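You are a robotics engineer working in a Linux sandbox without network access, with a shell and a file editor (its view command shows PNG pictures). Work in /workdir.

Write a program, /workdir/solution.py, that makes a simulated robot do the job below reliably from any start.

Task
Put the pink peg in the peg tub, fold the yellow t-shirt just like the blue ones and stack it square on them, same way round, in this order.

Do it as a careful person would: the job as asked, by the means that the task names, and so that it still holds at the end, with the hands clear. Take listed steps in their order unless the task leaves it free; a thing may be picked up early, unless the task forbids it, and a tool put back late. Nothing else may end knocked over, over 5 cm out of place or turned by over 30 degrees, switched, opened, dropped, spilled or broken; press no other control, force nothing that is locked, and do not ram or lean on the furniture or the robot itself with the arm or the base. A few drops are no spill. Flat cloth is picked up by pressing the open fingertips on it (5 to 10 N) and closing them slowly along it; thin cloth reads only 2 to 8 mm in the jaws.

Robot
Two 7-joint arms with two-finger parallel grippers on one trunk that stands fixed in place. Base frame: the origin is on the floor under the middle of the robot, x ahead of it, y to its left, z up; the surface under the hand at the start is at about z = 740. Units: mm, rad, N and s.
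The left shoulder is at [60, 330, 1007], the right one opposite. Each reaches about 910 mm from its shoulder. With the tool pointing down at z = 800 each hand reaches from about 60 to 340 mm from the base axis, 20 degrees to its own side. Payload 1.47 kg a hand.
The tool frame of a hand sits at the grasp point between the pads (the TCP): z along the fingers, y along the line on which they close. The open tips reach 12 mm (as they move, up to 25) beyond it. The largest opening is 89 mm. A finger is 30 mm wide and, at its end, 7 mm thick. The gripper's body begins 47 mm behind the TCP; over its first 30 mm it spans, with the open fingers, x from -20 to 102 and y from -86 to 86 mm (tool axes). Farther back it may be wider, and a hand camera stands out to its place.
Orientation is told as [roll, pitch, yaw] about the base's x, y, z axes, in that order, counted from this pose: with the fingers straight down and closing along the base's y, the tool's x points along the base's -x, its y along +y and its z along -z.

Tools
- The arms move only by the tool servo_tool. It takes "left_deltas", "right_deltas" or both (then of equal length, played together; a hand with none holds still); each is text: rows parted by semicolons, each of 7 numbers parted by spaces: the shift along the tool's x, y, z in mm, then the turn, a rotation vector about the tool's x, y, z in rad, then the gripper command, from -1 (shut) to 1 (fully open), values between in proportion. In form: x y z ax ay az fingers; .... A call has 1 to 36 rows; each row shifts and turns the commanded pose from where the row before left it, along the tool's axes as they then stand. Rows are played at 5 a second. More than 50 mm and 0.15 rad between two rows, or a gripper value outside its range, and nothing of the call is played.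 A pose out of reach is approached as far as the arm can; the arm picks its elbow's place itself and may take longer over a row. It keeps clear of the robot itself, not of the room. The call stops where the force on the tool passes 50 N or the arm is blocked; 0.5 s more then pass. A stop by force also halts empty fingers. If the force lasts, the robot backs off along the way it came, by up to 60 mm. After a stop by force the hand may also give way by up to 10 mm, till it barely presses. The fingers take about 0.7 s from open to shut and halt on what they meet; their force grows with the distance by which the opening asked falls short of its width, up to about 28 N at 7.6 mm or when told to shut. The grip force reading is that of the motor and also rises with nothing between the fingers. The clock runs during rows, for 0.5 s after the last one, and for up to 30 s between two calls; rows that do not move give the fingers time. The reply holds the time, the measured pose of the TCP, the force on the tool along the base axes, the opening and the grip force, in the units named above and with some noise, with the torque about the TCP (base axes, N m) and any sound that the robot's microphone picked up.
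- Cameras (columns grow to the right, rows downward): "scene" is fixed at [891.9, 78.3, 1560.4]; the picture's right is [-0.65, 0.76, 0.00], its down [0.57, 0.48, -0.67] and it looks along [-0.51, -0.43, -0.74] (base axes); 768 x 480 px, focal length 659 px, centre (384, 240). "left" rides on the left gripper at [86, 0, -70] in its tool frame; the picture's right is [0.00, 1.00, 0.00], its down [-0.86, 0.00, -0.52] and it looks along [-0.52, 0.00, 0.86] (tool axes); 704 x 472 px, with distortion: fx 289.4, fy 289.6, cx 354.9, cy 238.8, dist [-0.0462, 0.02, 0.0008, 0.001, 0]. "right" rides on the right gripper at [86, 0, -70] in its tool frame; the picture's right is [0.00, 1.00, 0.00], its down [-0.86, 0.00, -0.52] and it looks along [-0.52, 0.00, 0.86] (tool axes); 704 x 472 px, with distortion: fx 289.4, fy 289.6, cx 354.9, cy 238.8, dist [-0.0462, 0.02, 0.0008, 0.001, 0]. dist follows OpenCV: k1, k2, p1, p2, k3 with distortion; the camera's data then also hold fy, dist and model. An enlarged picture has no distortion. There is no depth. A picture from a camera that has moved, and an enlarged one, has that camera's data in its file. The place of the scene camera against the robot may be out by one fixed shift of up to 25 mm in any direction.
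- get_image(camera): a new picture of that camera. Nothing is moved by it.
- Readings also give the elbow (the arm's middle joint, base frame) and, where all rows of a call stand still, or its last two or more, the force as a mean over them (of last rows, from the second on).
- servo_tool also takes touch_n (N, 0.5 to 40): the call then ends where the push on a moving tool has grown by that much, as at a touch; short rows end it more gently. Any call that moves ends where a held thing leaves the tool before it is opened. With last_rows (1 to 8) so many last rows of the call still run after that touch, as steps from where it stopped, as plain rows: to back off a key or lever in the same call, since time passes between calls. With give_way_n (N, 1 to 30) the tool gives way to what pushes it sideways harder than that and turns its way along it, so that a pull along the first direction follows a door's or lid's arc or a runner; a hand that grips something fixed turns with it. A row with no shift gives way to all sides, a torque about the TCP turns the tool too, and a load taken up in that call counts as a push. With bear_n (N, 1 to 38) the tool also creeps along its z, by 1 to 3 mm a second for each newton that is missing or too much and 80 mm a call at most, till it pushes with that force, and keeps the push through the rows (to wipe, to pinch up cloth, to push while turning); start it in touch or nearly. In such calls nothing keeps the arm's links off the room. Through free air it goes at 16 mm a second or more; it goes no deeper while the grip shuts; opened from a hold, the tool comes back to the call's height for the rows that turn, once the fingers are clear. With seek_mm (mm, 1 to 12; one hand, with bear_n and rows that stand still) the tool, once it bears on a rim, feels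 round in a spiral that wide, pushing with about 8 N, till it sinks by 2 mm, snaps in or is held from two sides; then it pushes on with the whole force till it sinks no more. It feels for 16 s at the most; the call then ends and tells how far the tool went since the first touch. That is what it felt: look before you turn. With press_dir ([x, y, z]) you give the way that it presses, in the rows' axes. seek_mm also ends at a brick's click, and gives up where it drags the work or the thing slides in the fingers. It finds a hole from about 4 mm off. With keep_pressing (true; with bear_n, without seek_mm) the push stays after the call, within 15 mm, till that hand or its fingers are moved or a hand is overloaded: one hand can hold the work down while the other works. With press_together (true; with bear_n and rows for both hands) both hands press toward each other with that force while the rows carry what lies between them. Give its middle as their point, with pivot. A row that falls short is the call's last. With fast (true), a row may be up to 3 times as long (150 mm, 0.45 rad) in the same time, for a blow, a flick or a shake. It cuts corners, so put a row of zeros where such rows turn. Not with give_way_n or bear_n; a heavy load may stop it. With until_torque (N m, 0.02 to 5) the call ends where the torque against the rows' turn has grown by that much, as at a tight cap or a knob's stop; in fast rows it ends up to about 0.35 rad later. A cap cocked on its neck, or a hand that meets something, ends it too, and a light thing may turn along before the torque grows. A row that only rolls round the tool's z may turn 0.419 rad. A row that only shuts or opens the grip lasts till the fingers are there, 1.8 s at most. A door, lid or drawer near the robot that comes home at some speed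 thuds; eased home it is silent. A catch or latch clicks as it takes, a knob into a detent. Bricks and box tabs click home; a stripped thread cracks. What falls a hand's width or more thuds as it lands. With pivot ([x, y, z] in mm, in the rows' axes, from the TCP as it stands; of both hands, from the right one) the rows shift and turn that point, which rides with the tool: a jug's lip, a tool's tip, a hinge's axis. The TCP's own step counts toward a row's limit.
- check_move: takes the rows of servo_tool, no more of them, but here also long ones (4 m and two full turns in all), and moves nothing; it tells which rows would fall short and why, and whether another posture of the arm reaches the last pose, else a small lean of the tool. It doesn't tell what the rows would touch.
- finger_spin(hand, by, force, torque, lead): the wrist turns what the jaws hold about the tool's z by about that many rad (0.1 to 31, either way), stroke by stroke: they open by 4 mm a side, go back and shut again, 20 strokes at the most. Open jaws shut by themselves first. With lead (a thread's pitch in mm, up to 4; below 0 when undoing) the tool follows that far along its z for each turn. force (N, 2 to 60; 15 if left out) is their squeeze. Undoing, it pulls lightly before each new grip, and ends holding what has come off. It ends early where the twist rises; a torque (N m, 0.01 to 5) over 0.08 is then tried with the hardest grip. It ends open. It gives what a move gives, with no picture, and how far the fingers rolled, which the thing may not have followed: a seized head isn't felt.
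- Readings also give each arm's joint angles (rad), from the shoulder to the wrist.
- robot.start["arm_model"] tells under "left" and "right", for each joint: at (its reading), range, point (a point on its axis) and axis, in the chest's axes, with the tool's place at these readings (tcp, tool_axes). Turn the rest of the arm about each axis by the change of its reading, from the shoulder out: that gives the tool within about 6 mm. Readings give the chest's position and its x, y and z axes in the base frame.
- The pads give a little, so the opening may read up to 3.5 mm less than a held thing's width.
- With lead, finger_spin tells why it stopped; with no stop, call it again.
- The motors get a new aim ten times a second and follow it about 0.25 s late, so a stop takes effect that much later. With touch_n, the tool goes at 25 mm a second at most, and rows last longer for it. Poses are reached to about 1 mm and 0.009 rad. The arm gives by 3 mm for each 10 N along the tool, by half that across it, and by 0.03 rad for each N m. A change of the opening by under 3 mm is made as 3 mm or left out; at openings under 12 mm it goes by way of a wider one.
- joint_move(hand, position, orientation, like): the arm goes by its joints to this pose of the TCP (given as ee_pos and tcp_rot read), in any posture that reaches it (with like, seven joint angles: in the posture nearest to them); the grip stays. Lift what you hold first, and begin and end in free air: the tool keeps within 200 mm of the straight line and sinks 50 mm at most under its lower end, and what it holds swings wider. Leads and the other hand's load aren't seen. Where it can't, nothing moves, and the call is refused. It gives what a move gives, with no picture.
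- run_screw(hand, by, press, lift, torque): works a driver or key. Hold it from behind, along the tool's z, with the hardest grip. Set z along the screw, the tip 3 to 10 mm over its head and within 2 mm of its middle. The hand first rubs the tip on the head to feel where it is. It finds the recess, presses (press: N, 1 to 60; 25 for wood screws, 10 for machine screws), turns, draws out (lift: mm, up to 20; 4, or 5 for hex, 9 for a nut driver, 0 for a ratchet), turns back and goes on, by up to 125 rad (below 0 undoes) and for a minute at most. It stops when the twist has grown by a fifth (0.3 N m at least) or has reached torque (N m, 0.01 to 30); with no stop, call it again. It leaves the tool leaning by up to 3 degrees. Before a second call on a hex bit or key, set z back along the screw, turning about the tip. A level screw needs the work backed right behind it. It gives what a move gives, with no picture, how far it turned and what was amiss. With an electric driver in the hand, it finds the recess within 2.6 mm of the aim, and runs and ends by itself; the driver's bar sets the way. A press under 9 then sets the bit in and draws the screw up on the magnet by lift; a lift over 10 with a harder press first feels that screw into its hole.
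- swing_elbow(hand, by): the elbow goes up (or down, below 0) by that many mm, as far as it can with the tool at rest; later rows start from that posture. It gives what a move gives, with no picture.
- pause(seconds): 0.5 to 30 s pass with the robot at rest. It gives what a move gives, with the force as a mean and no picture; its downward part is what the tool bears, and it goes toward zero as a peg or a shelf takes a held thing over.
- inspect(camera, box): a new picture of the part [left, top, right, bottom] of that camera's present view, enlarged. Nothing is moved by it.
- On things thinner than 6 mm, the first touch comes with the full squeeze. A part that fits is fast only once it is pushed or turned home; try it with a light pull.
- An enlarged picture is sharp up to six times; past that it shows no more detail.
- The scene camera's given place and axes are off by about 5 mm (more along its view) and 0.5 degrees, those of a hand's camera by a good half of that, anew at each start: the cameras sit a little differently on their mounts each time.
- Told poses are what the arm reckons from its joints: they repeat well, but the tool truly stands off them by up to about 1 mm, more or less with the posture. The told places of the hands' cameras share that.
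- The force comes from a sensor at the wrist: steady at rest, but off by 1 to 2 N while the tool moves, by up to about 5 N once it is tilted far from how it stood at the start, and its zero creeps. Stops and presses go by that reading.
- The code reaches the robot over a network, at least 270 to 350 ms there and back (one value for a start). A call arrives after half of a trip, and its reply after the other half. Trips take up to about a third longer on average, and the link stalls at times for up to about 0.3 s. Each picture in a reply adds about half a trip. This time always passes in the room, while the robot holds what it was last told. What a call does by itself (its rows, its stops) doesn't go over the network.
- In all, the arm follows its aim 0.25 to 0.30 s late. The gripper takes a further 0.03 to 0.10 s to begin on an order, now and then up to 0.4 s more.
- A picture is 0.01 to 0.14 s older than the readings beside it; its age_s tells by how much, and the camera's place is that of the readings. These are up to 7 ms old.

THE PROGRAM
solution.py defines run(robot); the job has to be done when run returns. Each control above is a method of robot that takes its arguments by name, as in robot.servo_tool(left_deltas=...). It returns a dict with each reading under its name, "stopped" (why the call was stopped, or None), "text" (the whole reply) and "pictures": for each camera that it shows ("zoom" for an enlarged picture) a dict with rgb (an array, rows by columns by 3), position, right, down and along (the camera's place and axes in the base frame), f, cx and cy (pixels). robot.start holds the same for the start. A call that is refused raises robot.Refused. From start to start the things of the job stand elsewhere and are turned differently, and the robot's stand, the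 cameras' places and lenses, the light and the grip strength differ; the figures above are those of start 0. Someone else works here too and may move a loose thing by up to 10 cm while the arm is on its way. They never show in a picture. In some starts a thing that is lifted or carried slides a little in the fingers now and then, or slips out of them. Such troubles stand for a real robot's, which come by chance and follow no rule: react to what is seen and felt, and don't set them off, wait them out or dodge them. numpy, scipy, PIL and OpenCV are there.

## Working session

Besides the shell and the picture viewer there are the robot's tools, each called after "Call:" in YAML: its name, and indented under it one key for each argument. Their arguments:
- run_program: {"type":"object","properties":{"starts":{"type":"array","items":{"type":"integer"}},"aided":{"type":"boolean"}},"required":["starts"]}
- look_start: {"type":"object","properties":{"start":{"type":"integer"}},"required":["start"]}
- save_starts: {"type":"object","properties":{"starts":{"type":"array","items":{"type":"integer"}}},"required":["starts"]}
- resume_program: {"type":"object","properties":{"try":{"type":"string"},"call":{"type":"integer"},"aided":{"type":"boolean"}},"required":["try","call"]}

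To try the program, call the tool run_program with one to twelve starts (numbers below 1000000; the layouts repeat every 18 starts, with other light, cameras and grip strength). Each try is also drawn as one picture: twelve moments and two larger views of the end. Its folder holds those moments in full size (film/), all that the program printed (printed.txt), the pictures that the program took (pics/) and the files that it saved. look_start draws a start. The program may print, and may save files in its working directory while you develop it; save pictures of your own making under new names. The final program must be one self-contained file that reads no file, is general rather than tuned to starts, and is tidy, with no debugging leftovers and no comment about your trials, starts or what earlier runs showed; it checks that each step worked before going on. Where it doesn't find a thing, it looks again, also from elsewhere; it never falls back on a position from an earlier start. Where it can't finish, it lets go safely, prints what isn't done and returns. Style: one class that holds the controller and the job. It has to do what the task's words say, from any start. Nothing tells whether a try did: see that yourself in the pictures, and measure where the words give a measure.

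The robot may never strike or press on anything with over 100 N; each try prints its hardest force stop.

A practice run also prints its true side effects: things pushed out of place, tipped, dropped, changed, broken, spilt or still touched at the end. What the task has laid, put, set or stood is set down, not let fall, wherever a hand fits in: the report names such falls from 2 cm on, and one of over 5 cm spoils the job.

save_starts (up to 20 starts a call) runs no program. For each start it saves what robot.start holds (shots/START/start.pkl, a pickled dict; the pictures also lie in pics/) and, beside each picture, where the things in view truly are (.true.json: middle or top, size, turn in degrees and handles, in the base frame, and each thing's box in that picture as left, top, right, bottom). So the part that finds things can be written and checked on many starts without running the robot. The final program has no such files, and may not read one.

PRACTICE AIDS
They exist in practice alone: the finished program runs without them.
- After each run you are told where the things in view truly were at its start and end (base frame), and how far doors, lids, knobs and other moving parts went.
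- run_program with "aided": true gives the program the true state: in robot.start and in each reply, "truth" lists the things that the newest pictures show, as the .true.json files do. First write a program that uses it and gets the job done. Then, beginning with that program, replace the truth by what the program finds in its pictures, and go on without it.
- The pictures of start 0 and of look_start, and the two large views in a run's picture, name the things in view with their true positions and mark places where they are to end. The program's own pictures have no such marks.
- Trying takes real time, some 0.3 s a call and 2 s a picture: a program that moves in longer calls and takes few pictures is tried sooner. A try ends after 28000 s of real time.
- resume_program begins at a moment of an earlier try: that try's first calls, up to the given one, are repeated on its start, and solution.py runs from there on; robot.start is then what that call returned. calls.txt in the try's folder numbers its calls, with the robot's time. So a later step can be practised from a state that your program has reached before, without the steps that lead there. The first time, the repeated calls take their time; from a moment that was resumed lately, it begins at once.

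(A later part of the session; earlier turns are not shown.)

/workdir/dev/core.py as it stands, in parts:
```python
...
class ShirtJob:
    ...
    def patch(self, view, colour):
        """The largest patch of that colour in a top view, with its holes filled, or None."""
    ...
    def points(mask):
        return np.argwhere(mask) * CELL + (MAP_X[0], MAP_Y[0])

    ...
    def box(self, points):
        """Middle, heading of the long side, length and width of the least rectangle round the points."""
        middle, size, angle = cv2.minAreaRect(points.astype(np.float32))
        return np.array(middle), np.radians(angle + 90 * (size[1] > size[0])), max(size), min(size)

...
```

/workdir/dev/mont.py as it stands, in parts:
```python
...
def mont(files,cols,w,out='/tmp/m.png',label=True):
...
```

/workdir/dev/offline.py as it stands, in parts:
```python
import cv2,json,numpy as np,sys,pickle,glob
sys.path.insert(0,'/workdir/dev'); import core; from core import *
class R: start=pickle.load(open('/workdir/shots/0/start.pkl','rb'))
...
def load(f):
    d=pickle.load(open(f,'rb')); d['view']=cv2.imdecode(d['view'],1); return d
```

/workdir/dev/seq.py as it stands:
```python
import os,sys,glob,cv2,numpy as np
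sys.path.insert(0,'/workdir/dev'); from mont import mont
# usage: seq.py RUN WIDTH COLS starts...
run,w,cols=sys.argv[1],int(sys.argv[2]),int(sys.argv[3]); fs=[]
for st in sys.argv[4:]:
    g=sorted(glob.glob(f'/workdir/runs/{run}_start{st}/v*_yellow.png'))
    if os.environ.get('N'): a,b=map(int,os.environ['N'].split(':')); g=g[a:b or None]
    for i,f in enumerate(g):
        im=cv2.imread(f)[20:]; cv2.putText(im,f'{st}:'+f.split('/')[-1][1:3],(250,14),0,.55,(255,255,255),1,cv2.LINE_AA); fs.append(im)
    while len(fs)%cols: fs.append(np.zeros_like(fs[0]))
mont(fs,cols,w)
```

Call:
run_program:
  starts: [18,22,23,25,26,28,31,34,29,19,33,24]
  aided: true

```text
start 18: the program ran to its end; ended at 310 s after 124 calls; force stops 0; side effects: none; picture: runs/014_start18/film.png
truly, at the start (base frame, mm): pink peg middle [682.0, -441.0, 748.0], turned 118.0 degrees; tee peg tub top [665.0, -595.0, 744.0], turned -90.0 degrees; yellow t-shirt middle [528.0, -134.0, 774.0], its own corners (two of the hem, then the upper outer ends) [[465.0, -108.0, 742.0], [516.0, -130.0, 741.0], [518.0, -232.0, 741.0], [505.0, -36.0, 745.0]], the middle of its top edge [610.0, -175.0, 742.0], 21% lying open; folded blue t-shirt middle [484.0, -549.0, 771.0], turned -88.0 degrees; folded blue t-shirt middle [482.0, -545.0, 750.0], turned -91.0 degrees
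truly, at the end (base frame, mm): pink peg middle [665.0, -596.0, 752.0], turned 91.0 degrees; tee peg tub top [665.0, -595.0, 744.0], turned -90.0 degrees; yellow t-shirt middle [477.0, -552.0, 800.0], its own corners (two of the hem, then the upper outer ends) [[524.0, -512.0, 783.0], [525.0, -583.0, 788.0], [498.0, -502.0, 804.0], [535.0, -563.0, 802.0]], the middle of its top edge [572.0, -566.0, 783.0], 25% lying open

start 22: the program ran to its end; ended at 306 s after 124 calls; force stops 0; side effects: none; picture: runs/014_start22/film.png
truly, at the start (base frame, mm): pink peg middle [590.0, -219.0, 748.0], turned 98.0 degrees; tee peg tub top [665.0, -495.0, 744.0], turned -90.0 degrees; yellow t-shirt middle [573.0, -66.0, 774.0], its own corners (two of the hem, then the upper outer ends) [[509.0, -40.0, 742.0], [561.0, -61.0, 741.0], [564.0, -163.0, 741.0], [549.0, 33.0, 745.0]], the middle of its top edge [656.0, -105.0, 742.0], 20% lying open; folded blue t-shirt middle [483.0, -433.0, 771.0], turned -89.0 degrees; folded blue t-shirt middle [481.0, -430.0, 750.0], turned -91.0 degrees; peg tub middle [665.0, -495.0, 757.0], turned -90.0 degrees
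truly, at the end (base frame, mm): pink peg middle [671.0, -496.0, 752.0], turned -90.0 degrees; tee peg tub top [665.0, -495.0, 744.0], turned -90.0 degrees; yellow t-shirt middle [473.0, -429.0, 800.0], its own corners (two of the hem, then the upper outer ends) [[566.0, -398.0, 793.0], [543.0, -485.0, 785.0], [498.0, -400.0, 809.0], [522.0, -446.0, 794.0]], the middle of its top edge [559.0, -442.0, 783.0], 25% lying open

start 23: the program ran to its end; ended at 301 s after 124 calls; force stops 0; side effects: none; picture: runs/014_start23/film.png
truly, at the start (base frame, mm): pink peg middle [632.0, 1.0, 748.0], turned -107.0 degrees; tee peg tub top [715.0, -245.0, 744.0], turned -90.0 degrees; yellow t-shirt middle [520.0, 200.0, 774.0], its own corners (two of the hem, then the upper outer ends) [[452.0, 211.0, 742.0], [507.0, 201.0, 741.0], [534.0, 103.0, 741.0], [473.0, 290.0, 745.0]], the middle of its top edge [610.0, 181.0, 742.0], 21% lying open; folded blue t-shirt middle [533.0, -183.0, 771.0], turned -89.0 degrees; folded blue t-shirt middle [531.0, -180.0, 750.0], turned -91.0 degrees; peg tub middle [715.0, -245.0, 757.0], turned -90.0 degrees
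truly, at the end (base frame, mm): pink peg middle [721.0, -249.0, 752.0], turned -89.0 degrees; tee peg tub top [715.0, -245.0, 744.0], turned -90.0 degrees; yellow t-shirt middle [507.0, -182.0, 798.0], its own corners (two of the hem, then the upper outer ends) [[614.0, -163.0, 794.0], [588.0, -282.0, 778.0], [527.0, -158.0, 809.0], [506.0, -196.0, 809.0]], the middle of its top edge [624.0, -193.0, 809.0], 27% lying open

start 25: the program ran to its end; ended at 213 s after 96 calls; force stops 1, the hardest at 50 N; side effects: none; picture: runs/014_start25/film.png
truly, at the start (base frame, mm): pink peg middle [670.0, -84.0, 748.0], turned 117.0 degrees; tee peg tub top [760.0, -252.0, 744.0], turned -54.0 degrees; yellow t-shirt middle [629.0, 201.0, 774.0], its own corners (two of the hem, then the upper outer ends) [[561.0, 212.0, 742.0], [616.0, 202.0, 741.0], [641.0, 104.0, 741.0], [584.0, 291.0, 745.0]], the middle of its top edge [718.0, 180.0, 742.0], 21% lying open; folded blue t-shirt middle [542.0, -285.0, 771.0], turned -87.0 degrees; folded blue t-shirt middle [541.0, -280.0, 750.0], turned -90.0 degrees; peg tub middle [760.0, -252.0, 757.0], turned -54.0 degrees
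truly, at the end (base frame, mm): pink peg middle [766.0, -267.0, 752.0], turned 126.0 degrees; tee peg tub top [760.0, -252.0, 744.0], turned -54.0 degrees; yellow t-shirt middle [620.0, 26.0, 745.0], its own corners (two of the hem, then the upper outer ends) [[432.0, -86.0, 746.0], [419.0, 174.0, 759.0], [730.0, 243.0, 741.0], [710.0, -185.0, 754.0]], the middle of its top edge [824.0, 23.0, 742.0], 90% lying open; folded blue t-shirt middle [543.0, -284.0, 771.0], turned -87.0 degrees; folded blue t-shirt middle [542.0, -280.0, 750.0], turned -90.0 degrees; peg tub middle [760.0, -252.0, 757.0], turned -54.0 degrees
retrying: a move fell short (None)
retrying: a move fell short (None)

start 26: the program ran to its end; ended at 164 s after 68 calls; force stops 0; side effects: none; picture: runs/014_start26/film.png
truly, at the start (base frame, mm): pink peg middle [695.0, -85.0, 748.0], turned -76.0 degrees; tee peg tub top [765.0, -345.0, 744.0], turned -90.0 degrees; yellow t-shirt middle [658.0, 74.0, 774.0], its own corners (two of the hem, then the upper outer ends) [[591.0, 88.0, 742.0], [645.0, 76.0, 741.0], [666.0, -24.0, 741.0], [617.0, 166.0, 745.0]], the middle of its top edge [746.0, 49.0, 742.0], 21% lying open; folded blue t-shirt middle [583.0, -283.0, 771.0], turned -89.0 degrees; folded blue t-shirt middle [581.0, -280.0, 750.0], turned -91.0 degrees
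truly, at the end (base frame, mm): pink peg middle [764.0, -341.0, 752.0], turned 89.0 degrees; tee peg tub top [765.0, -345.0, 744.0], turned -90.0 degrees; yellow t-shirt middle [684.0, 1.0, 746.0], its own corners (two of the hem, then the upper outer ends) [[471.0, -144.0, 755.0], [461.0, 161.0, 751.0], [745.0, 167.0, 741.0], [764.0, -178.0, 751.0]], the middle of its top edge [886.0, 3.0, 742.0], 89% lying open; folded blue t-shirt middle [583.0, -283.0, 771.0], turned -89.0 degrees; folded blue t-shirt middle [581.0, -280.0, 750.0], turned -91.0 degrees; peg tub middle [765.0, -345.0, 757.0], turned -90.0 degrees
retrying: the side of the shirt is out of reach

start 28: the program ran to its end; ended at 280 s after 122 calls; force stops 0; side effects: none; picture: runs/014_start28/film.png
truly, at the start (base frame, mm): pink peg middle [759.0, -321.0, 748.0], turned -96.0 degrees; tee peg tub top [665.0, -495.0, 744.0], turned -90.0 degrees; yellow t-shirt middle [502.0, 63.0, 774.0], its own corners (two of the hem, then the upper outer ends) [[434.0, 52.0, 742.0], [489.0, 60.0, 741.0], [545.0, -25.0, 741.0], [430.0, 134.0, 745.0]], the middle of its top edge [593.0, 73.0, 742.0], 21% lying open; folded blue t-shirt middle [561.0, -300.0, 771.0], turned -78.0 degrees; folded blue t-shirt middle [560.0, -291.0, 750.0], turned -81.0 degrees
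truly, at the end (base frame, mm): pink peg middle [759.0, -321.0, 748.0], turned -96.0 degrees; tee peg tub top [665.0, -495.0, 744.0], turned -90.0 degrees; yellow t-shirt middle [514.0, 8.0, 745.0], its own corners (two of the hem, then the upper outer ends) [[344.0, 139.0, 747.0], [631.0, 164.0, 754.0], [762.0, -14.0, 741.0], [324.0, -153.0, 752.0]], the middle of its top edge [560.0, -172.0, 742.0], 83% lying open; folded blue t-shirt middle [561.0, -300.0, 771.0], turned -78.0 degrees; folded blue t-shirt middle [560.0, -291.0, 750.0], turned -81.0 degrees
retrying: joint_move was refused: it found no way there; nothing moved
retrying: joint_move was refused: it found no way there; nothing moved
retrying: joint_move was refused: it found no way there; nothing moved
retrying: joint_move was refused: it found no way there; nothing moved
retrying: joint_move was refused: it found no way there; nothing moved
retrying: joint_move was refused: it found no way there; nothing moved

start 31: the program ran to its end; ended at 217 s after 91 calls; force stops 0; side effects: none; picture: runs/014_start31/film.png
truly, at the start (base frame, mm): pink peg middle [535.0, -108.0, 748.0], turned 88.0 degrees; tee peg tub top [701.0, -292.0, 744.0], turned 9.0 degrees; yellow t-shirt middle [477.0, 130.0, 774.0], its own corners (two of the hem, then the upper outer ends) [[413.0, 102.0, 742.0], [465.0, 123.0, 741.0], [540.0, 55.0, 741.0], [389.0, 181.0, 745.0]], the middle of its top edge [563.0, 161.0, 742.0], 21% lying open; folded blue t-shirt middle [486.0, -350.0, 771.0], turned -88.0 degrees; folded blue t-shirt middle [485.0, -346.0, 750.0], turned -90.0 degrees
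truly, at the end (base frame, mm): pink peg middle [702.0, -294.0, 752.0], turned 11.0 degrees; tee peg tub top [701.0, -292.0, 744.0], turned 9.0 degrees; yellow t-shirt middle [563.0, 42.0, 747.0], its own corners (two of the hem, then the upper outer ends) [[359.0, -6.0, 747.0], [397.0, 141.0, 748.0], [640.0, 216.0, 745.0], [670.0, 59.0, 756.0]], the middle of its top edge [760.0, 25.0, 742.0], 65% lying open
retrying: the cloth is not in the hand

start 34: the program ran to its end; ended at 405 s after 176 calls; force stops 0; side effects: none; picture: runs/014_start34/film.png
truly, at the start (base frame, mm): pink peg middle [672.0, 144.0, 748.0], turned -125.0 degrees; tee peg tub top [665.0, -95.0, 744.0], turned -90.0 degrees; yellow t-shirt middle [566.0, 385.0, 774.0], its own corners (two of the hem, then the upper outer ends) [[497.0, 389.0, 742.0], [553.0, 385.0, 741.0], [588.0, 289.0, 741.0], [512.0, 470.0, 745.0]], the middle of its top edge [657.0, 374.0, 742.0], 21% lying open; folded blue t-shirt middle [482.0, -34.0, 771.0], turned -87.0 degrees; folded blue t-shirt middle [481.0, -30.0, 750.0], turned -90.0 degrees; peg tub middle [665.0, -95.0, 757.0], turned -90.0 degrees
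truly, at the end (base frame, mm): pink peg middle [725.0, 89.0, 748.0], turned -124.0 degrees; tee peg tub top [665.0, -95.0, 744.0], turned -90.0 degrees; yellow t-shirt middle [469.0, -45.0, 802.0], its own corners (two of the hem, then the upper outer ends) [[523.0, 9.0, 783.0], [525.0, -96.0, 783.0], [487.0, -100.0, 808.0], [507.0, -40.0, 793.0]], the middle of its top edge [591.0, -40.0, 791.0], 25% lying open
retrying: the peg is not in the hand
retrying: joint_move was refused: it found no way there; nothing moved
retrying: joint_move was refused: it found no way there; nothing moved
retrying: joint_move was refused: it found no way there; nothing moved
retrying: joint_move was refused: it found no way there; nothing moved
retrying: joint_move was refused: it found no way there; nothing moved

start 29: the program ran to its end; ended at 333 s after 152 calls; force stops 0; side effects: none; picture: runs/014_start29/film.png
truly, at the start (base frame, mm): pink peg middle [748.0, 137.0, 748.0], turned 157.0 degrees; tee peg tub top [665.0, -195.0, 744.0], turned -90.0 degrees; yellow t-shirt middle [462.0, 324.0, 774.0], its own corners (two of the hem, then the upper outer ends) [[394.0, 317.0, 742.0], [449.0, 322.0, 741.0], [499.0, 233.0, 741.0], [395.0, 399.0, 745.0]], the middle of its top edge [554.0, 327.0, 742.0], 21% lying open; folded blue t-shirt middle [483.0, -133.0, 771.0], turned -89.0 degrees; folded blue t-shirt middle [481.0, -130.0, 750.0], turned -91.0 degrees; peg tub middle [665.0, -195.0, 757.0], turned -90.0 degrees
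truly, at the end (base frame, mm): pink peg middle [730.0, -108.0, 747.0], turned 129.0 degrees; tee peg tub top [672.0, -168.0, 744.0], turned -90.0 degrees; yellow t-shirt middle [539.0, 157.0, 751.0], its own corners (two of the hem, then the upper outer ends) [[390.0, 99.0, 756.0], [424.0, 190.0, 755.0], [620.0, 219.0, 775.0], [608.0, 230.0, 751.0]], the middle of its top edge [724.0, 181.0, 742.0], 42% lying open; folded blue t-shirt middle [483.0, -133.0, 771.0], turned -89.0 degrees; folded blue t-shirt middle [481.0, -130.0, 750.0], turned -91.0 degrees; peg tub middle [672.0, -168.0, 757.0], turned -90.0 degrees
retrying: the peg is not in the hand
retrying: a move fell short (stopped in row 4 (right hand): the held thing left the tool; the commanded pose is now the measured one)
retrying: joint_move was refused: it found no way there; nothing moved
retrying: joint_move was refused: it found no way there; nothing moved
retrying: joint_move was refused: it found no way there; nothing moved
retrying: the cloth is not in the hand

start 19: the program ran to its end; ended at 314 s after 123 calls; force stops 0; side effects: none; picture: runs/014_start19/film.png
truly, at the start (base frame, mm): pink peg middle [572.0, -147.0, 748.0], turned -72.0 degrees; tee peg tub top [665.0, -395.0, 744.0], turned -90.0 degrees; yellow t-shirt middle [597.0, 47.0, 774.0], its own corners (two of the hem, then the upper outer ends) [[531.0, 65.0, 742.0], [584.0, 50.0, 741.0], [600.0, -51.0, 741.0], [561.0, 142.0, 745.0]], the middle of its top edge [684.0, 18.0, 742.0], 21% lying open; folded blue t-shirt middle [483.0, -333.0, 771.0], turned -89.0 degrees; folded blue t-shirt middle [481.0, -330.0, 750.0], turned -91.0 degrees; peg tub middle [665.0, -395.0, 757.0],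 turned -90.0 degrees
truly, at the end (base frame, mm): pink peg middle [664.0, -393.0, 752.0], turned 90.0 degrees; tee peg tub top [665.0, -395.0, 744.0], turned -90.0 degrees; yellow t-shirt middle [483.0, -338.0, 799.0], its own corners (two of the hem, then the upper outer ends) [[533.0, -300.0, 783.0], [562.0, -404.0, 790.0], [627.0, -348.0, 787.0], [489.0, -381.0, 791.0]], the middle of its top edge [577.0, -358.0, 784.0], 26% lying open

start 33: the program ran to its end; ended at 305 s after 125 calls; force stops 0; side effects: none; picture: runs/014_start33/film.png
truly, at the start (base frame, mm): pink peg middle [755.0, 141.0, 748.0], turned 73.0 degrees; tee peg tub top [715.0, -45.0, 744.0], turned -90.0 degrees; yellow t-shirt middle [642.0, 419.0, 774.0], its own corners (two of the hem, then the upper outer ends) [[574.0, 409.0, 742.0], [629.0, 416.0, 741.0], [683.0, 330.0, 741.0], [572.0, 492.0, 745.0]], the middle of its top edge [734.0, 426.0, 742.0], 21% lying open; folded blue t-shirt middle [531.0, 23.0, 771.0], turned -87.0 degrees; folded blue t-shirt middle [530.0, 27.0, 750.0], turned -90.0 degrees; peg tub middle [715.0, -45.0, 757.0], turned -90.0 degrees
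truly, at the end (base frame, mm): pink peg middle [715.0, -44.0, 752.0], turned -89.0 degrees; tee peg tub top [708.0, -45.0, 744.0], turned -90.0 degrees; yellow t-shirt middle [522.0, 13.0, 800.0], its own corners (two of the hem, then the upper outer ends) [[610.0, 93.0, 787.0], [583.0, 23.0, 788.0], [532.0, -38.0, 811.0], [551.0, -37.0, 814.0]], the middle of its top edge [652.0, -1.0, 782.0], 25% lying open
retrying: a move fell short (None)

start 24: the program ran to its end; ended at 252 s after 99 calls; force stops 0; side effects: none; picture: runs/014_start24/film.png
truly, at the start (base frame, mm): pink peg middle [740.0, 101.0, 748.0], turned 116.0 degrees; tee peg tub top [715.0, -145.0, 744.0], turned -90.0 degrees; yellow t-shirt middle [580.0, 397.0, 774.0], its own corners (two of the hem, then the upper outer ends) [[514.0, 415.0, 742.0], [567.0, 400.0, 741.0], [583.0, 299.0, 741.0], [544.0, 492.0, 745.0]], the middle of its top edge [667.0, 368.0, 742.0], 21% lying open; folded blue t-shirt middle [533.0, -83.0, 771.0], turned -89.0 degrees; folded blue t-shirt middle [531.0, -80.0, 750.0], turned -91.0 degrees
truly, at the end (base frame, mm): pink peg middle [714.0, -153.0, 752.0], turned 120.0 degrees; tee peg tub top [710.0, -145.0, 744.0], turned -90.0 degrees; yellow t-shirt middle [550.0, 187.0, 749.0], its own corners (two of the hem, then the upper outer ends) [[405.0, 309.0, 749.0], [421.0, 62.0, 757.0], [626.0, 44.0, 741.0], [654.0, 358.0, 741.0]], the middle of its top edge [742.0, 188.0, 744.0], 65% lying open; folded blue t-shirt middle [533.0, -83.0, 771.0], turned -89.0 degrees; folded blue t-shirt middle [531.0, -80.0, 750.0], turned -91.0 degrees; peg tub middle [710.0, -145.0, 757.0], turned -90.0 degrees
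```

```bash
cd /workdir; grep -H "VARIANT\|RESULT\|CRASH" runs/014_*/log.txt | cut -c6-110; N=2:8 python3 dev/seq.py 014 270 6 18 22 23 25 26 28; cp /tmp/m.png /tmp/m1.png; N=2:8 python3 dev/seq.py 014 270 6 31 34 29 19 33 24; cp /tmp/m.png /tmp/m2.png
```

```text
014_start18/log.txt:VARIANT mirror slow
014_start18/log.txt:RESULT u -95 97 (91)  v 1 234 (221) fill 0.82 print True {'name': 'yellow t-shirt', '
014_start19/log.txt:VARIANT mirror shake
014_start19/log.txt:RESULT u -123 85 (91)  v -2 264 (222) fill 0.68 print True {'name': 'yellow t-shirt',
014_start22/log.txt:VARIANT across shake
014_start22/log.txt:RESULT u -92 98 (91)  v 7 225 (223) fill 0.87 print True {'name': 'yellow t-shirt', '
014_start23/log.txt:VARIANT diag fling
014_start23/log.txt:RESULT u -125 106 (91)  v -8 214 (221) fill 0.77 print True {'name': 'yellow t-shirt'
014_start24/log.txt:VARIANT diag shake+fling
014_start25/log.txt:VARIANT mirror shake+fling
014_start26/log.txt:VARIANT across slow
014_start28/log.txt:VARIANT diag shake
014_start29/log.txt:VARIANT diag slow
014_start31/log.txt:VARIANT mirror fling
014_start33/log.txt:VARIANT across fling
014_start33/log.txt:RESULT u -91 92 (90)  v 9 243 (220) fill 0.83 print True {'name': 'yellow t-shirt', '
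014_start34/log.txt:VARIANT across shake+fling
014_start34/log.txt:RESULT u -96 77 (89)  v -6 237 (219) fill 0.83 print True {'name': 'yellow t-shirt', 
```

View /tmp/m1.png

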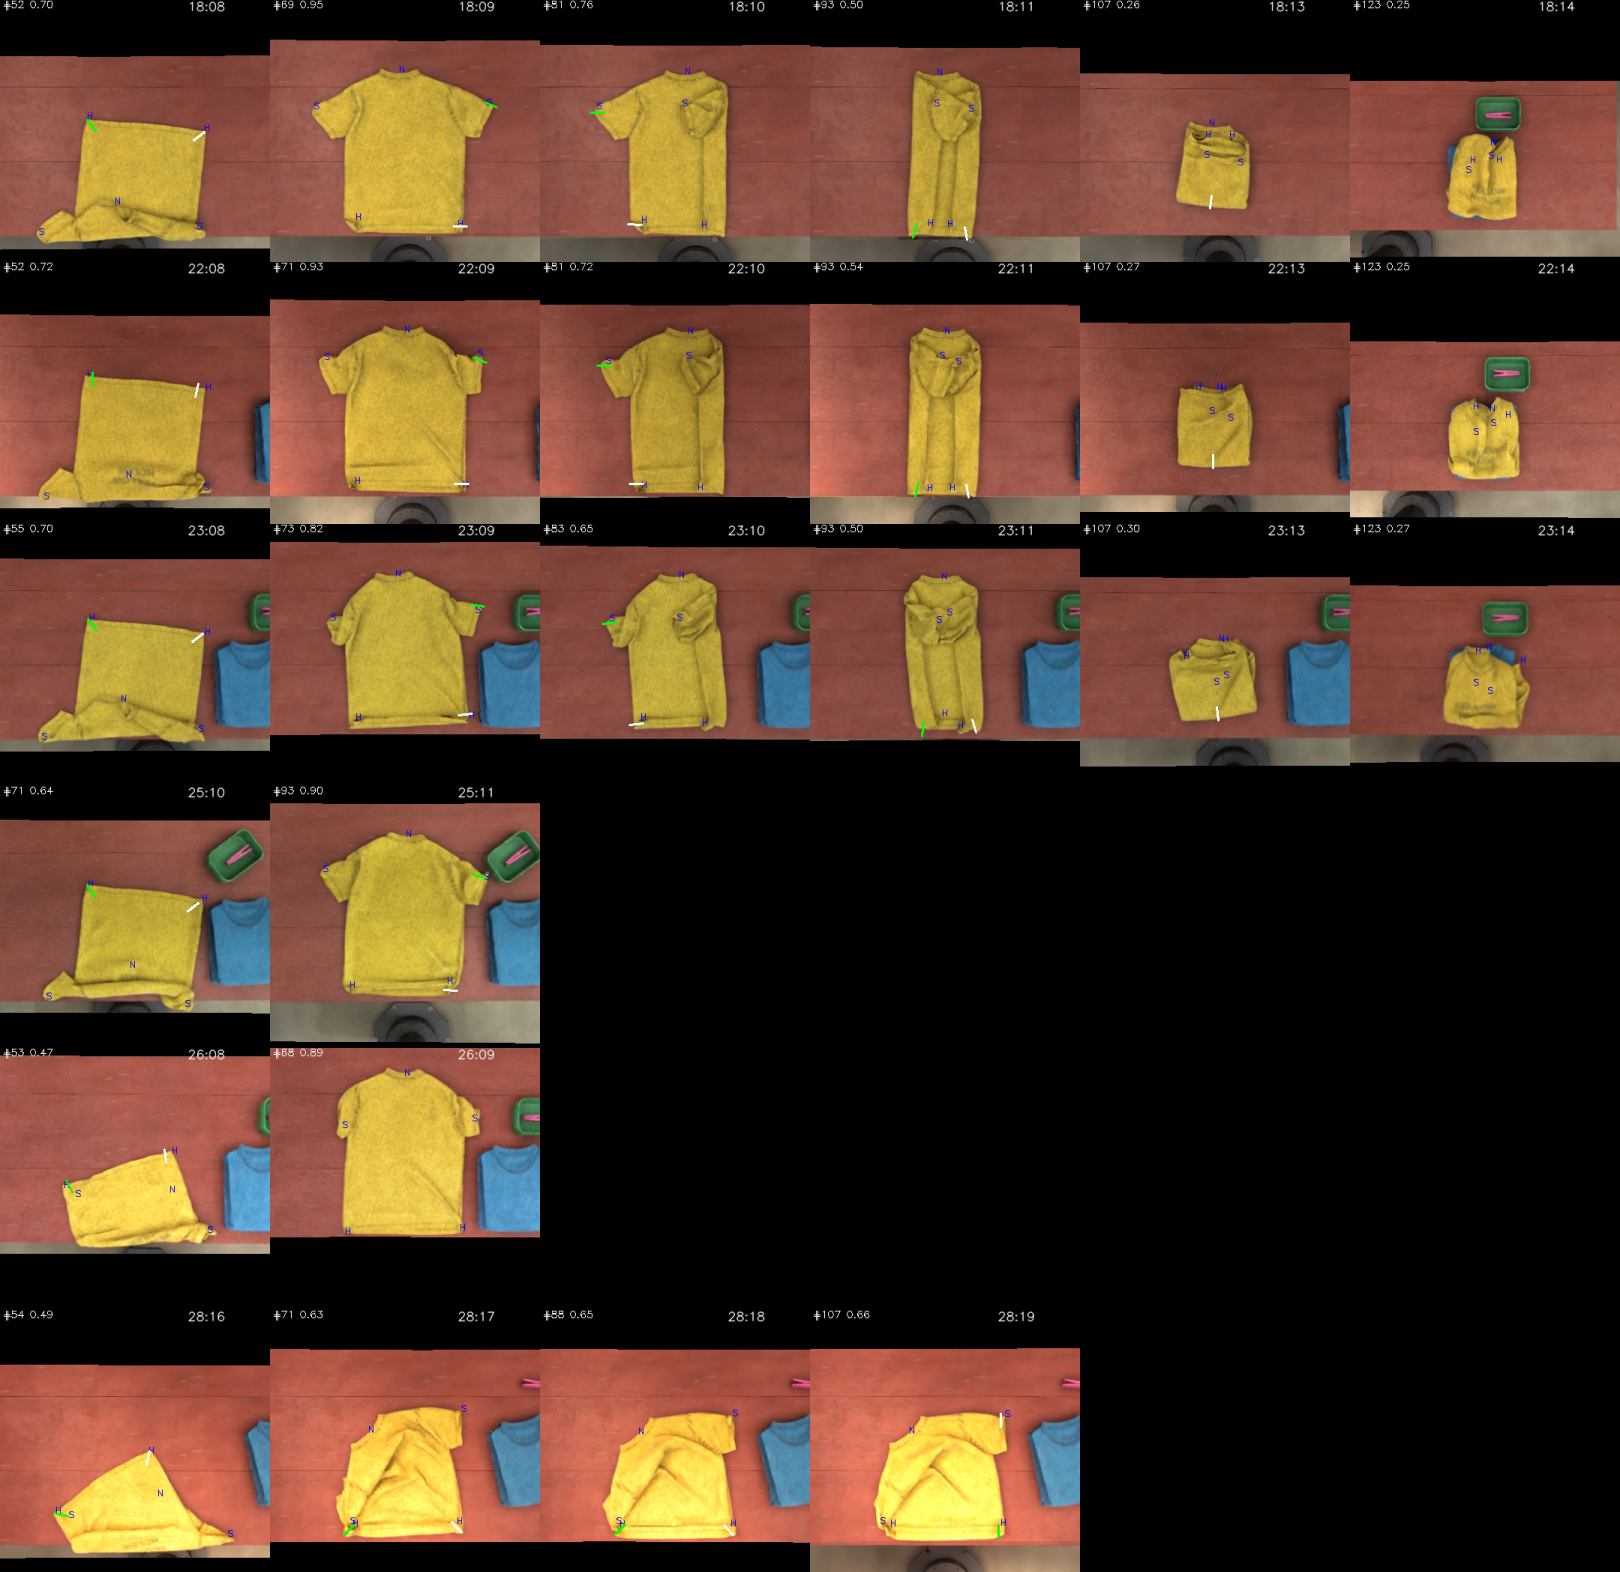

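View /tmp/m2.png

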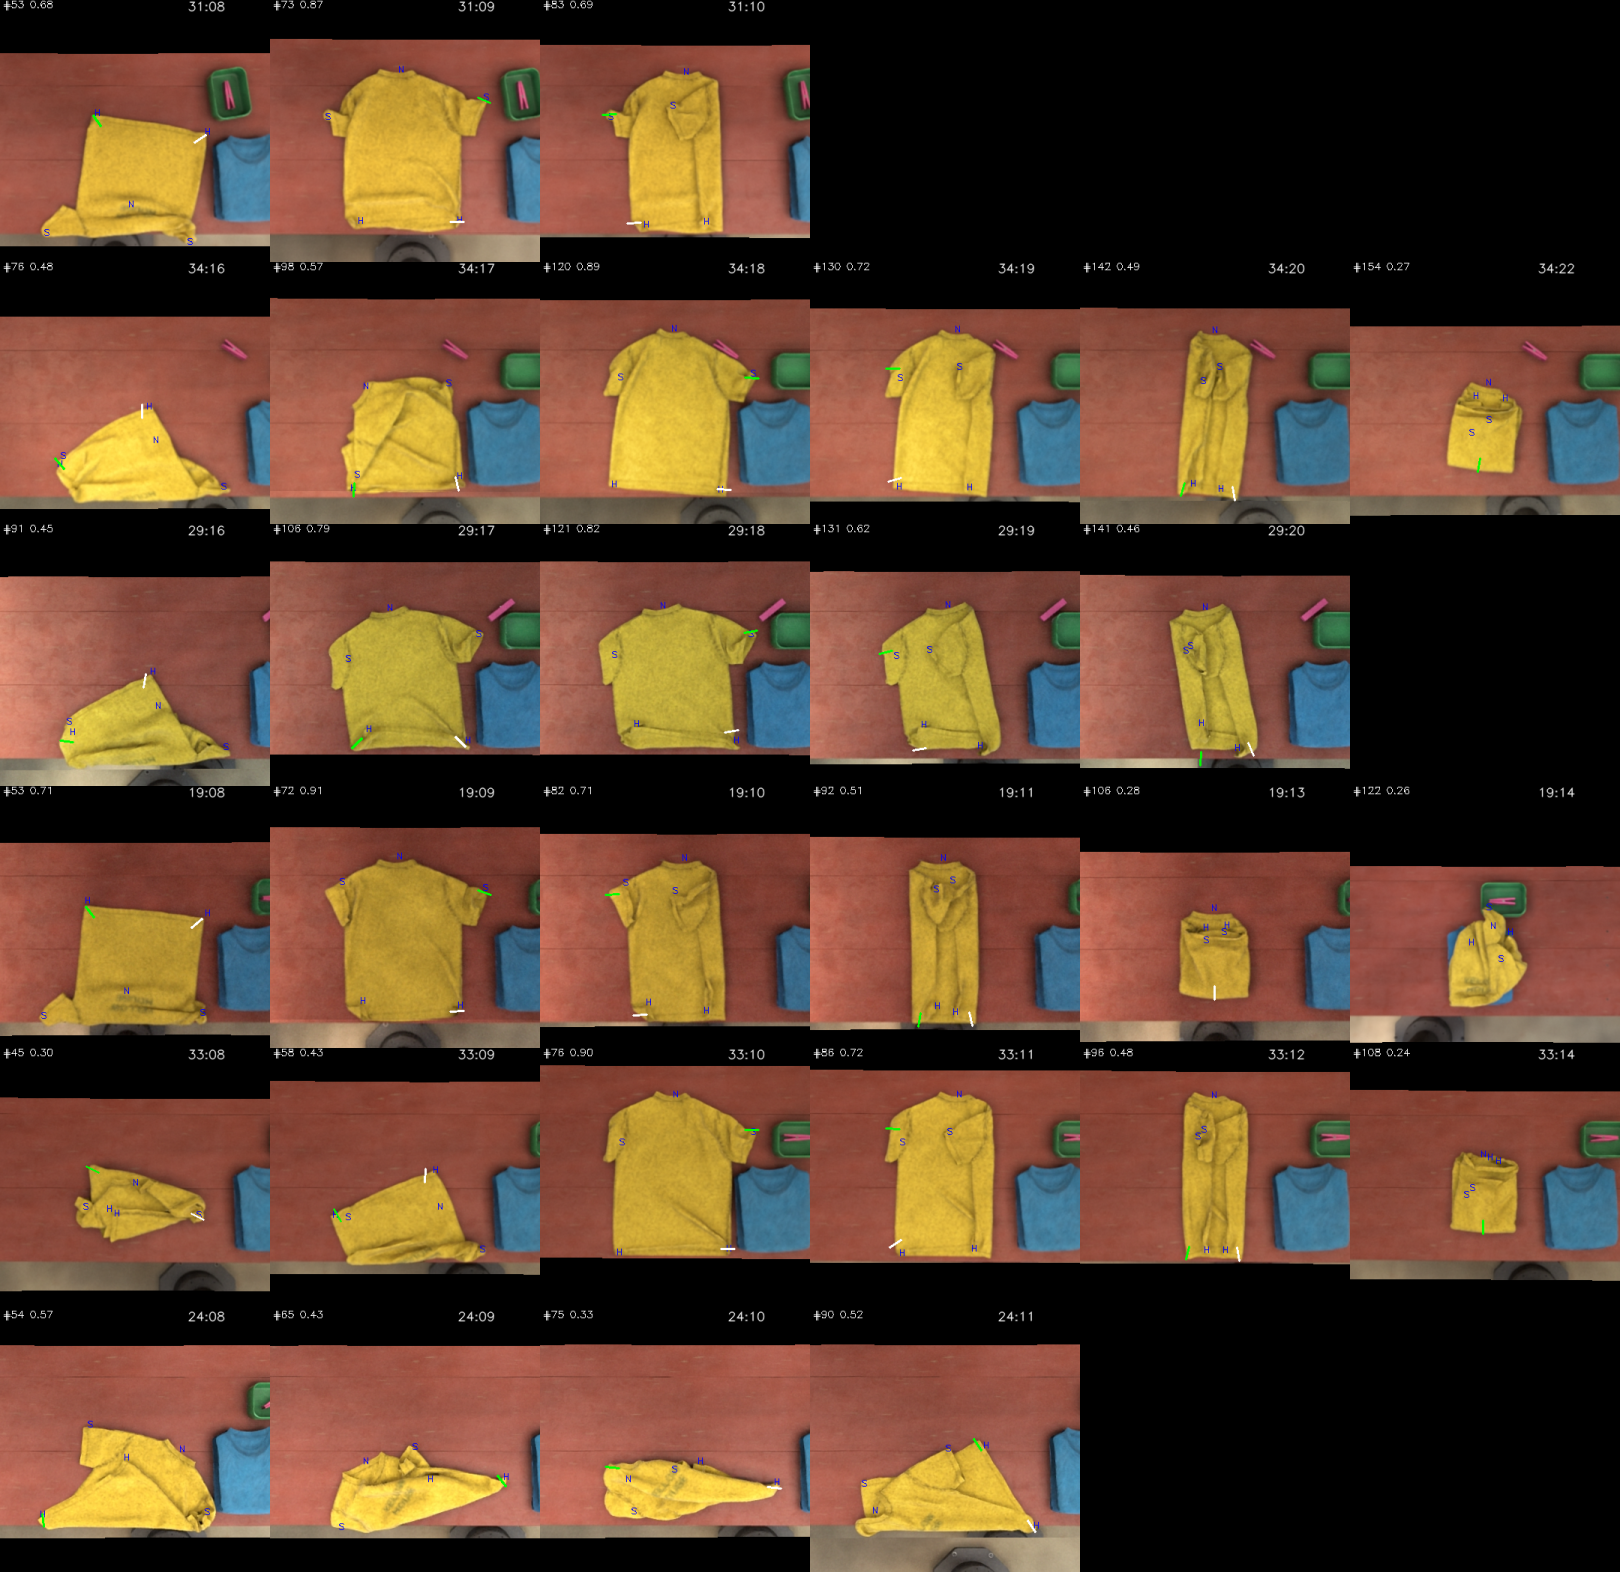

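```bash
cd /workdir; cat > dev/snaps.py <<'E'
import sys,glob,cv2,numpy as np
sys.path.insert(0,'/workdir/dev'); from mont import mont
# usage: snaps.py RUN WIDTH names(comma) starts...
run,w,names=sys.argv[1],int(sys.argv[2]),sys.argv[3].split(','); fs=[]
for st in sys.argv[4:]:
    for n in names:
        g=sorted(glob.glob(f'/workdir/runs/{run}_start{st}/s*_{n}.png'))
        im=cv2.resize(cv2.imread(g[-1]),(w,w),interpolation=cv2.INTER_AREA) if g else np.zeros((w,w,3),np.uint8)
        cv2.putText(im,f'{st}:{n}',(4,14),0,.5,(255,255,255),1,cv2.LINE_AA); fs.append(im)
mont(fs,len(names)*max(1,1600//w//len(names)),w)
E
python3 dev/snaps.py 014 300 lift,over,touch,down,end 18 22 23 19 33 34
```

```text
(no output)
```

View /tmp/m.png

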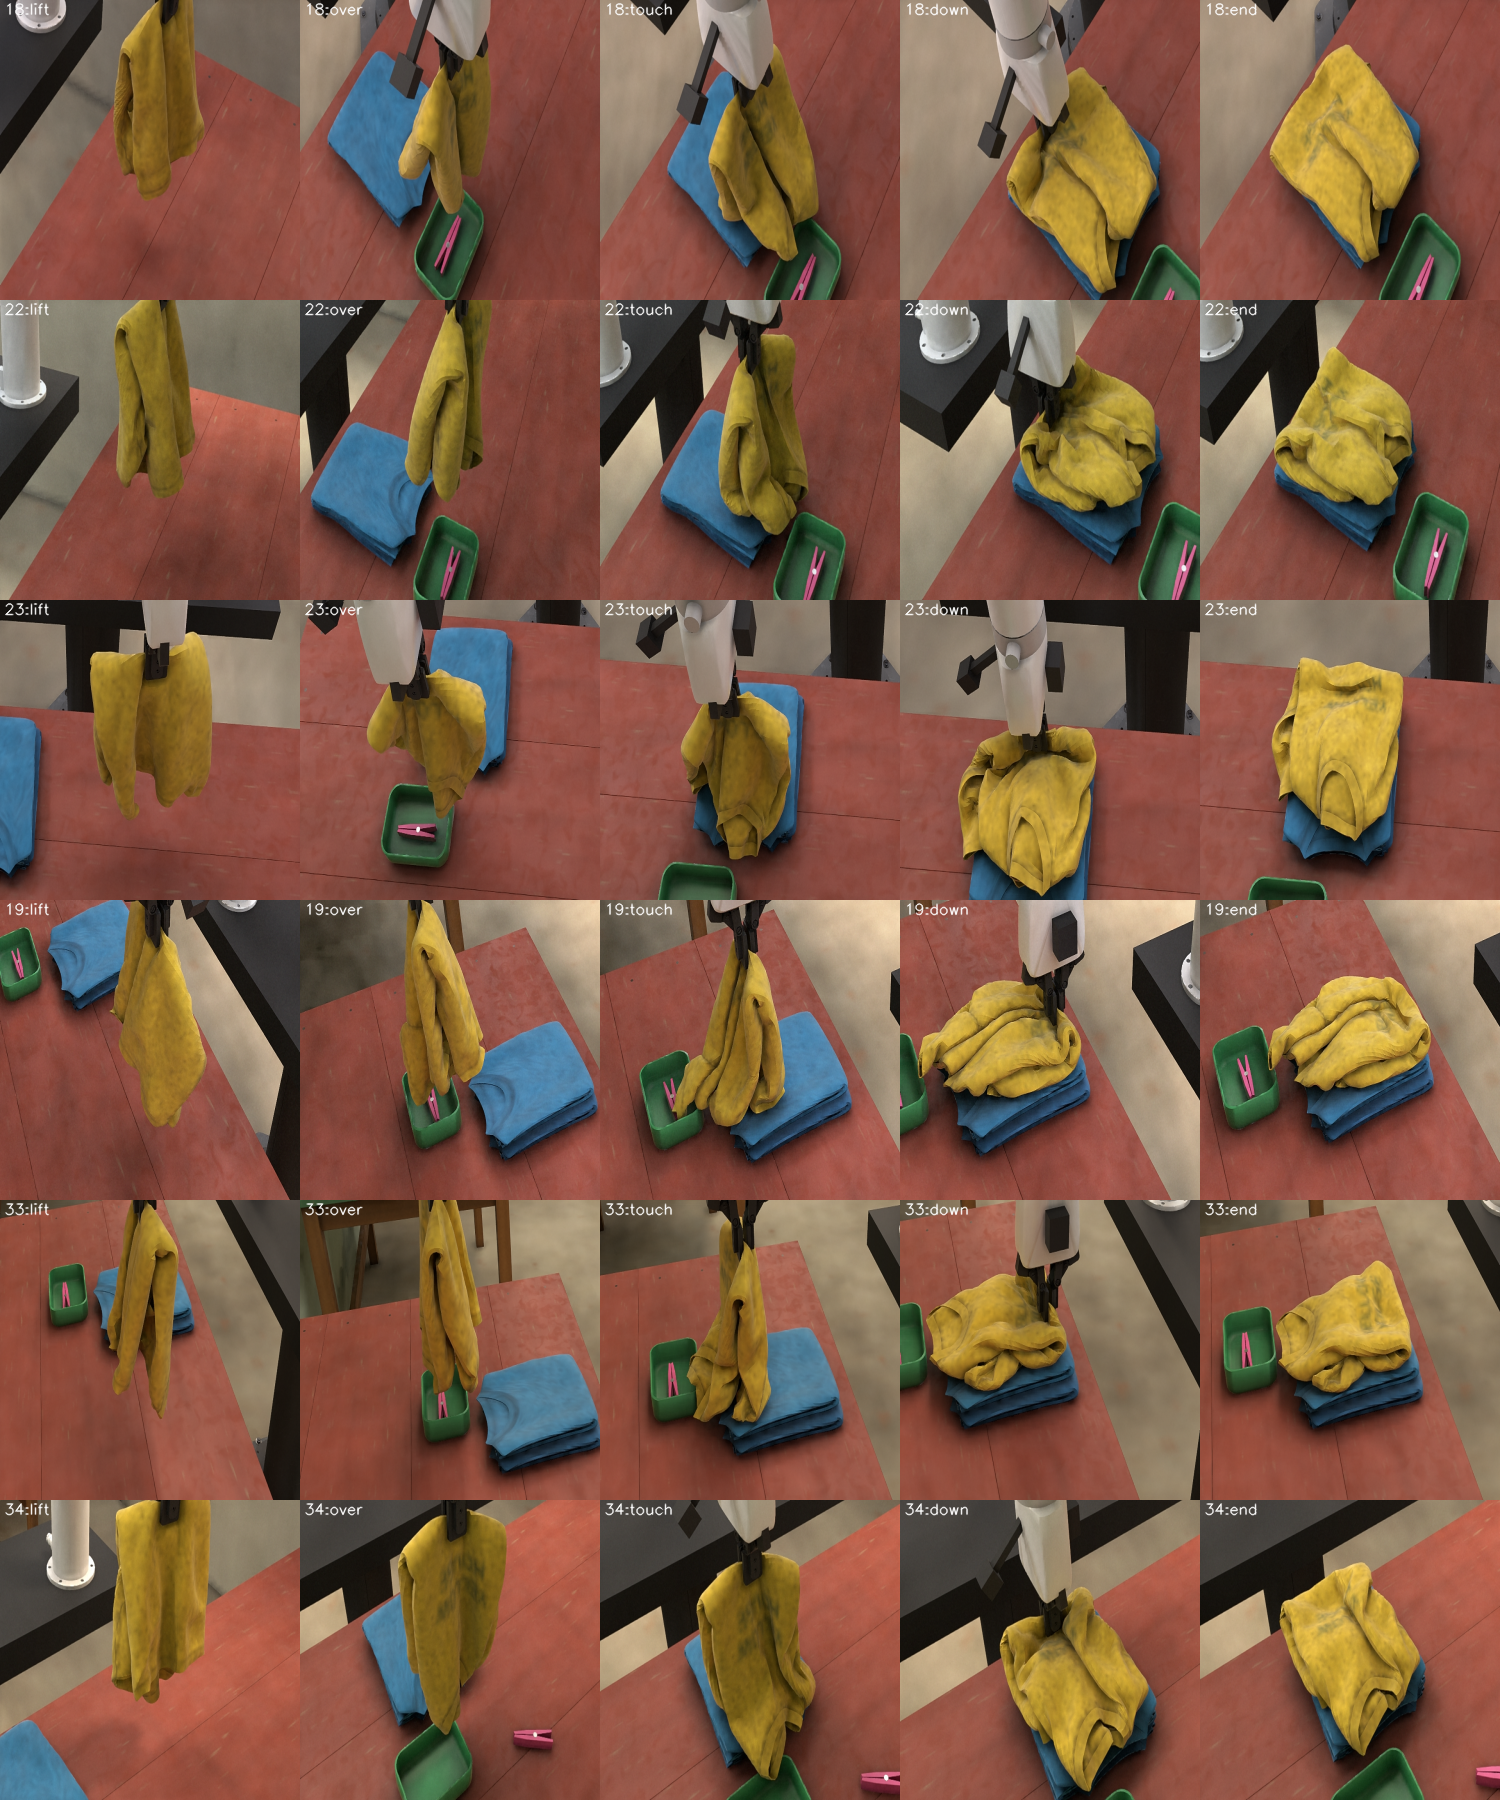

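```bash
cd /workdir; python3 - <<'E'
import sys; sys.path.insert(0,'dev'); from offline import *; from mont import mont
fs=[]
for s,a,b in ((18,11,13),(22,11,13),(19,11,13),(33,12,14),(34,20,22)):
    row=[]
    for v in (a,b):
        d=load(f'runs/014_start{s}/v{v:02d}.pkl'); m=J.patch(d['view'],'yellow'); P=J.points(m); r,c=np.argwhere(m).mean(0).astype(int)
        h=125 if v==a else 75
        row.append(cv2.resize(d['view'][max(0,r-h):r+h,c-65:c+65][::-1,::-1,::-1],None,fx=2.2,fy=2.2,interpolation=cv2.INTER_CUBIC))
        print(s,v,np.round(J.box(P)[2:]),P[:,0].min()-d['edge'],P[:,0].max()-d['edge'],d['truth']['top_z'])
    fs.append(np.vstack(row))
mont(fs,5,286)
E
for s in 25 33 31 24; do echo == $s; grep -B3 TROUBLE runs/014_start$s/log.txt | cut -c1-260; done; echo; grep -A12 "v08_yellow" runs/014_start24/log.txt | cut -c1-200 | head -8; for s in 28 34 29; do grep -m1 -B3 REFUSED runs/014_start$s/log.txt | cut -c1-220; done
```

```text
18 11 [445. 186.] -4.0 442.0 770.0
18 13 [223. 192.] 70.0 302.0 788.0
22 11 [448. 192.] 0.0 450.0 779.0
22 13 [221. 201.] 74.0 296.0 780.0
19 11 [440. 183.] -6.0 432.0 778.0
19 13 [233. 188.] 60.0 294.0 787.0
33 12 [444. 175.] 8.0 454.0 778.0
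33 14 [214. 176.] 74.0 290.0 782.0
34 20 [441. 178.] -8.0 442.0 783.0
34 22 [230. 185.] 62.0 302.0 784.0
== 25
#14 servo 30/27 [511 462 990] f[ 0.1  0.  -0.3] w88.8 j[-0.1 -0.  -0.1 -0.3] [672 -87 743] f[-0.1 -0.1 -0.2] w16.0 j[ 0.4  0.9 -0.   1.5] 
#15 servo 32/29 [511 462 990] f[ 0.   0.1 -0.2] w88.8 j[-0.1 -0.  -0.1 -0.3] [672 -88 907] f[-0.7 -0.5 -0.7] w16.0 j[ 0.4  0.7 -0.   1.5] 
#16 servo 35/31 [511 462 990] f[0.2 0.2 0. ] w88.8 j[-0.1 -0.  -0.1 -0.3] [ 755 -239  913] f[ 0.   0.2 -0.7] w16.0 j[0.1 1.1 0.  1.1] ['right hand out of reach, approached as far as the arm can: row 6 (row 6: the arm is stretched; short by 21.0 mm and 0.017 ra
  TROUBLE a move fell short (None)
--
  PINCH {'left': [716.69, -173.65, 748.23, 2.88, 0.53, -0.14], 'right': [411.43, -96.71, 743.0, 3.08, 0.0, -0.0]}
#94 joint 1218/206 [511 462 990] f[-0.2  0.4 -0.1] w88.3 j[-0.2 -0.  -0.  -0.3] [ 511 -462  990] f[-0.3 -0.1 -0.3] w36.4 j[-0.6 -0.   0.3 -0.3] ['stops so far: 1, the hardest at 50 N']
#95 servo 1227/211 [ 647 -153  898] f[ 0.2 -0.1 -0.1] w35.6 j[0.3 0.8 0.7 1.1] [ 413 -106  915] f[ 0.1 -0.1  0. ] w36.4 j[-0.2 -0.2  0.7  0.5] ['right hand out of reach, approached as far as the arm can: row 14 (row 14: the arm would meet the other arm; short 
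  TROUBLE a move fell short (None)
== 33
  PINCH {'left': [629.86, 489.86, 743.0, 2.79, 0.0, -0.0], 'right': [530.15, 203.63, 743.5, 2.79, 0.05, -0.02]}
#40 joint 293/82 [510 461 990] f[ 0.1 -0.3  0. ] w88.8 j[-0.2 -0.  -0.1 -0.3] [ 510 -462  990] f[-0.2  0.   0.3] w88.8 j[-0.1 -0.  -0.1 -0.3] 
#41 servo 299/87 [631 490 914] f[0.1 0.1 0.5] w36.0 j[-0.3  0.4  0.  -0.6] [524 201 915] f[ 0.   0.1 -0.2] w35.6 j[0.8 1.1 0.2 1.3] ['right hand out of reach, approached as far as the arm can: row 15 (row 15: the arm is stretched; short by 5.0 mm and 0.0 rad)'
  TROUBLE a move fell short (None)
== 31
#85 servo 1058/204 [654 220 769] f[-0.2 -0.4  0.4] w35.6 j[ 0.3  0.7 -0.1  0.2] [362 154 771] f[ 0.2 -0.4 -0.1] w36.1 j[0.5 0.6 0.6 1.3] 
#86 servo 1072/206 [654 220 747] f[-0.5 -0.4  2.4] w35.6 j[ 0.3  0.7 -0.1  0.2] [362 155 744] f[-0.2 -0.1  1.3] w36.1 j[0.5 0.7 0.6 1.3] ['stopped in row 7 (left hand): touch']
#87 servo 1087/208 [653 219 746] f[-0.9 -0.9  6.6] w0.0 j[ 0.3  0.7 -0.1  0.2] [363 156 744] f[0.1 0.  6. ] w2.1 j[0.5 0.7 0.5 1.3] 
  TROUBLE the cloth is not in the hand
== 24

  FOUND v08_yellow.png [486. 215.] area 88148 edge 382.0
  PINCH {'left': [395.91, 457.14, 743.0, 4.86, 0.0, 0.0]}
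#55 joint 603/126 [511 461 990] f[-0.2 -0.5 -0.4] w88.8 j[-0.  -0.  -0.3 -0.3] [ 511 -460  990] f[-0.4  0.  -0.1] w35.5 j[ 0.  -0.  -0.3 -0.3] 
#56 servo 607/130 [395 458 769] f[-0.2 -0.2 -0.2] w35.5 j[-0.2 -0.  -0.2  1.4] [ 511 -460  990] f[-0.2  0.3  0. ] w35.5 j[ 0.  -0.  -0.3 -0.3] 
#57 servo 622/132 [397 457 743] f[-0.2 -0.1  1.3] w35.5 j[-0.2  0.1 -0.1  1.3] [ 511 -460  990] f[-0.2  0.4 -0.1] w35.5 j[ 0.  -0.  -0.3 -0.3] ['stopped in row 6 (left hand): touch']
#58 servo 686/139 [399 458 743] f[ 1.2 -0.1  6.8] w3.2 j[-0.2  0.1 -0.1  1.3] [ 511 -460  990] f[-0.1  0.3  0. ] w35.5 j[ 0.  -0.  -0.3 -0.3] 
#59 servo 700/140 [397 456 818] f[-0.2 -0.5 -0.7] w3.2 j[-0.2 -0.2 -0.2  1.4] [ 511 -460  990] f[-0.5  0.3 -0.2] w35.5 j[ 0.  -0.  -0.3 -0.3] 
#60 servo 784/149 [500 106 771] f[ 0.2 -0.2 -0.1] w3.2 j[0.3 0.3 0.1 0.5] [ 511 -460  990] f[-0.2  0.2 -0.1] w35.5 j[ 0.  -0.  -0.3 -0.3] 
  FOUND v02_green.png [ 664. -496.] area 11732 edge 326.0
#7 joint 16/14 [510 462 990] f[0.2 0.3 0.1] w88.8 j[-0.  -0.  -0.2 -0.3] [ 666 -322 1203] f[-0.4 -1.  -0.8] w88.8 j[0.  0.4 0.  0. ] 
  FOUND v03_pink.png [ 760. -320.] area 1288 edge 326.0
REFUSED joint_move was refused: it found no way there; nothing moved
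#25 joint 61/53 [ 619   86 1206] f[ 0.1 -1.8 -0.1] w36.0 j[ 0.7  0.3 -0.2  0.4] [ 511 -462  990] f[-0.1 -0.2  0. ] w88.7 j[-0.2 -0.  -0.1 -0.3] 
#26 servo 63/55 [ 620   86 1206] f[-0.1 -1.4  0.2] w88.4 j[ 0.7  0.3 -0.2  0.4] [ 511 -462  990] f[-0.1 -0.2  0. ] w88.7 j[-0.2 -0.  -0.1 -0.3] 
  FOUND v05_pink.png [725.  88.] area 1200 edge 336.0
REFUSED joint_move was refused: it found no way there; nothing moved
  FOUND v08_green.png [ 674. -167.] area 11524 edge 336.0
#53 joint 117/89 [510 462 990] f[-0.2  0.2 -0.3] w35.9 j[-0.2 -0.  -0.1 -0.3] [ 619 -109 1205] f[ 0.6  0.  -0.3] w88.8 j[ 0.5  0.2 -0.1  0.4] 
  FOUND v09_pink.png [ 732. -108.] area 1472 edge 336.0
REFUSED joint_move was refused: it found no way there; nothing moved
```

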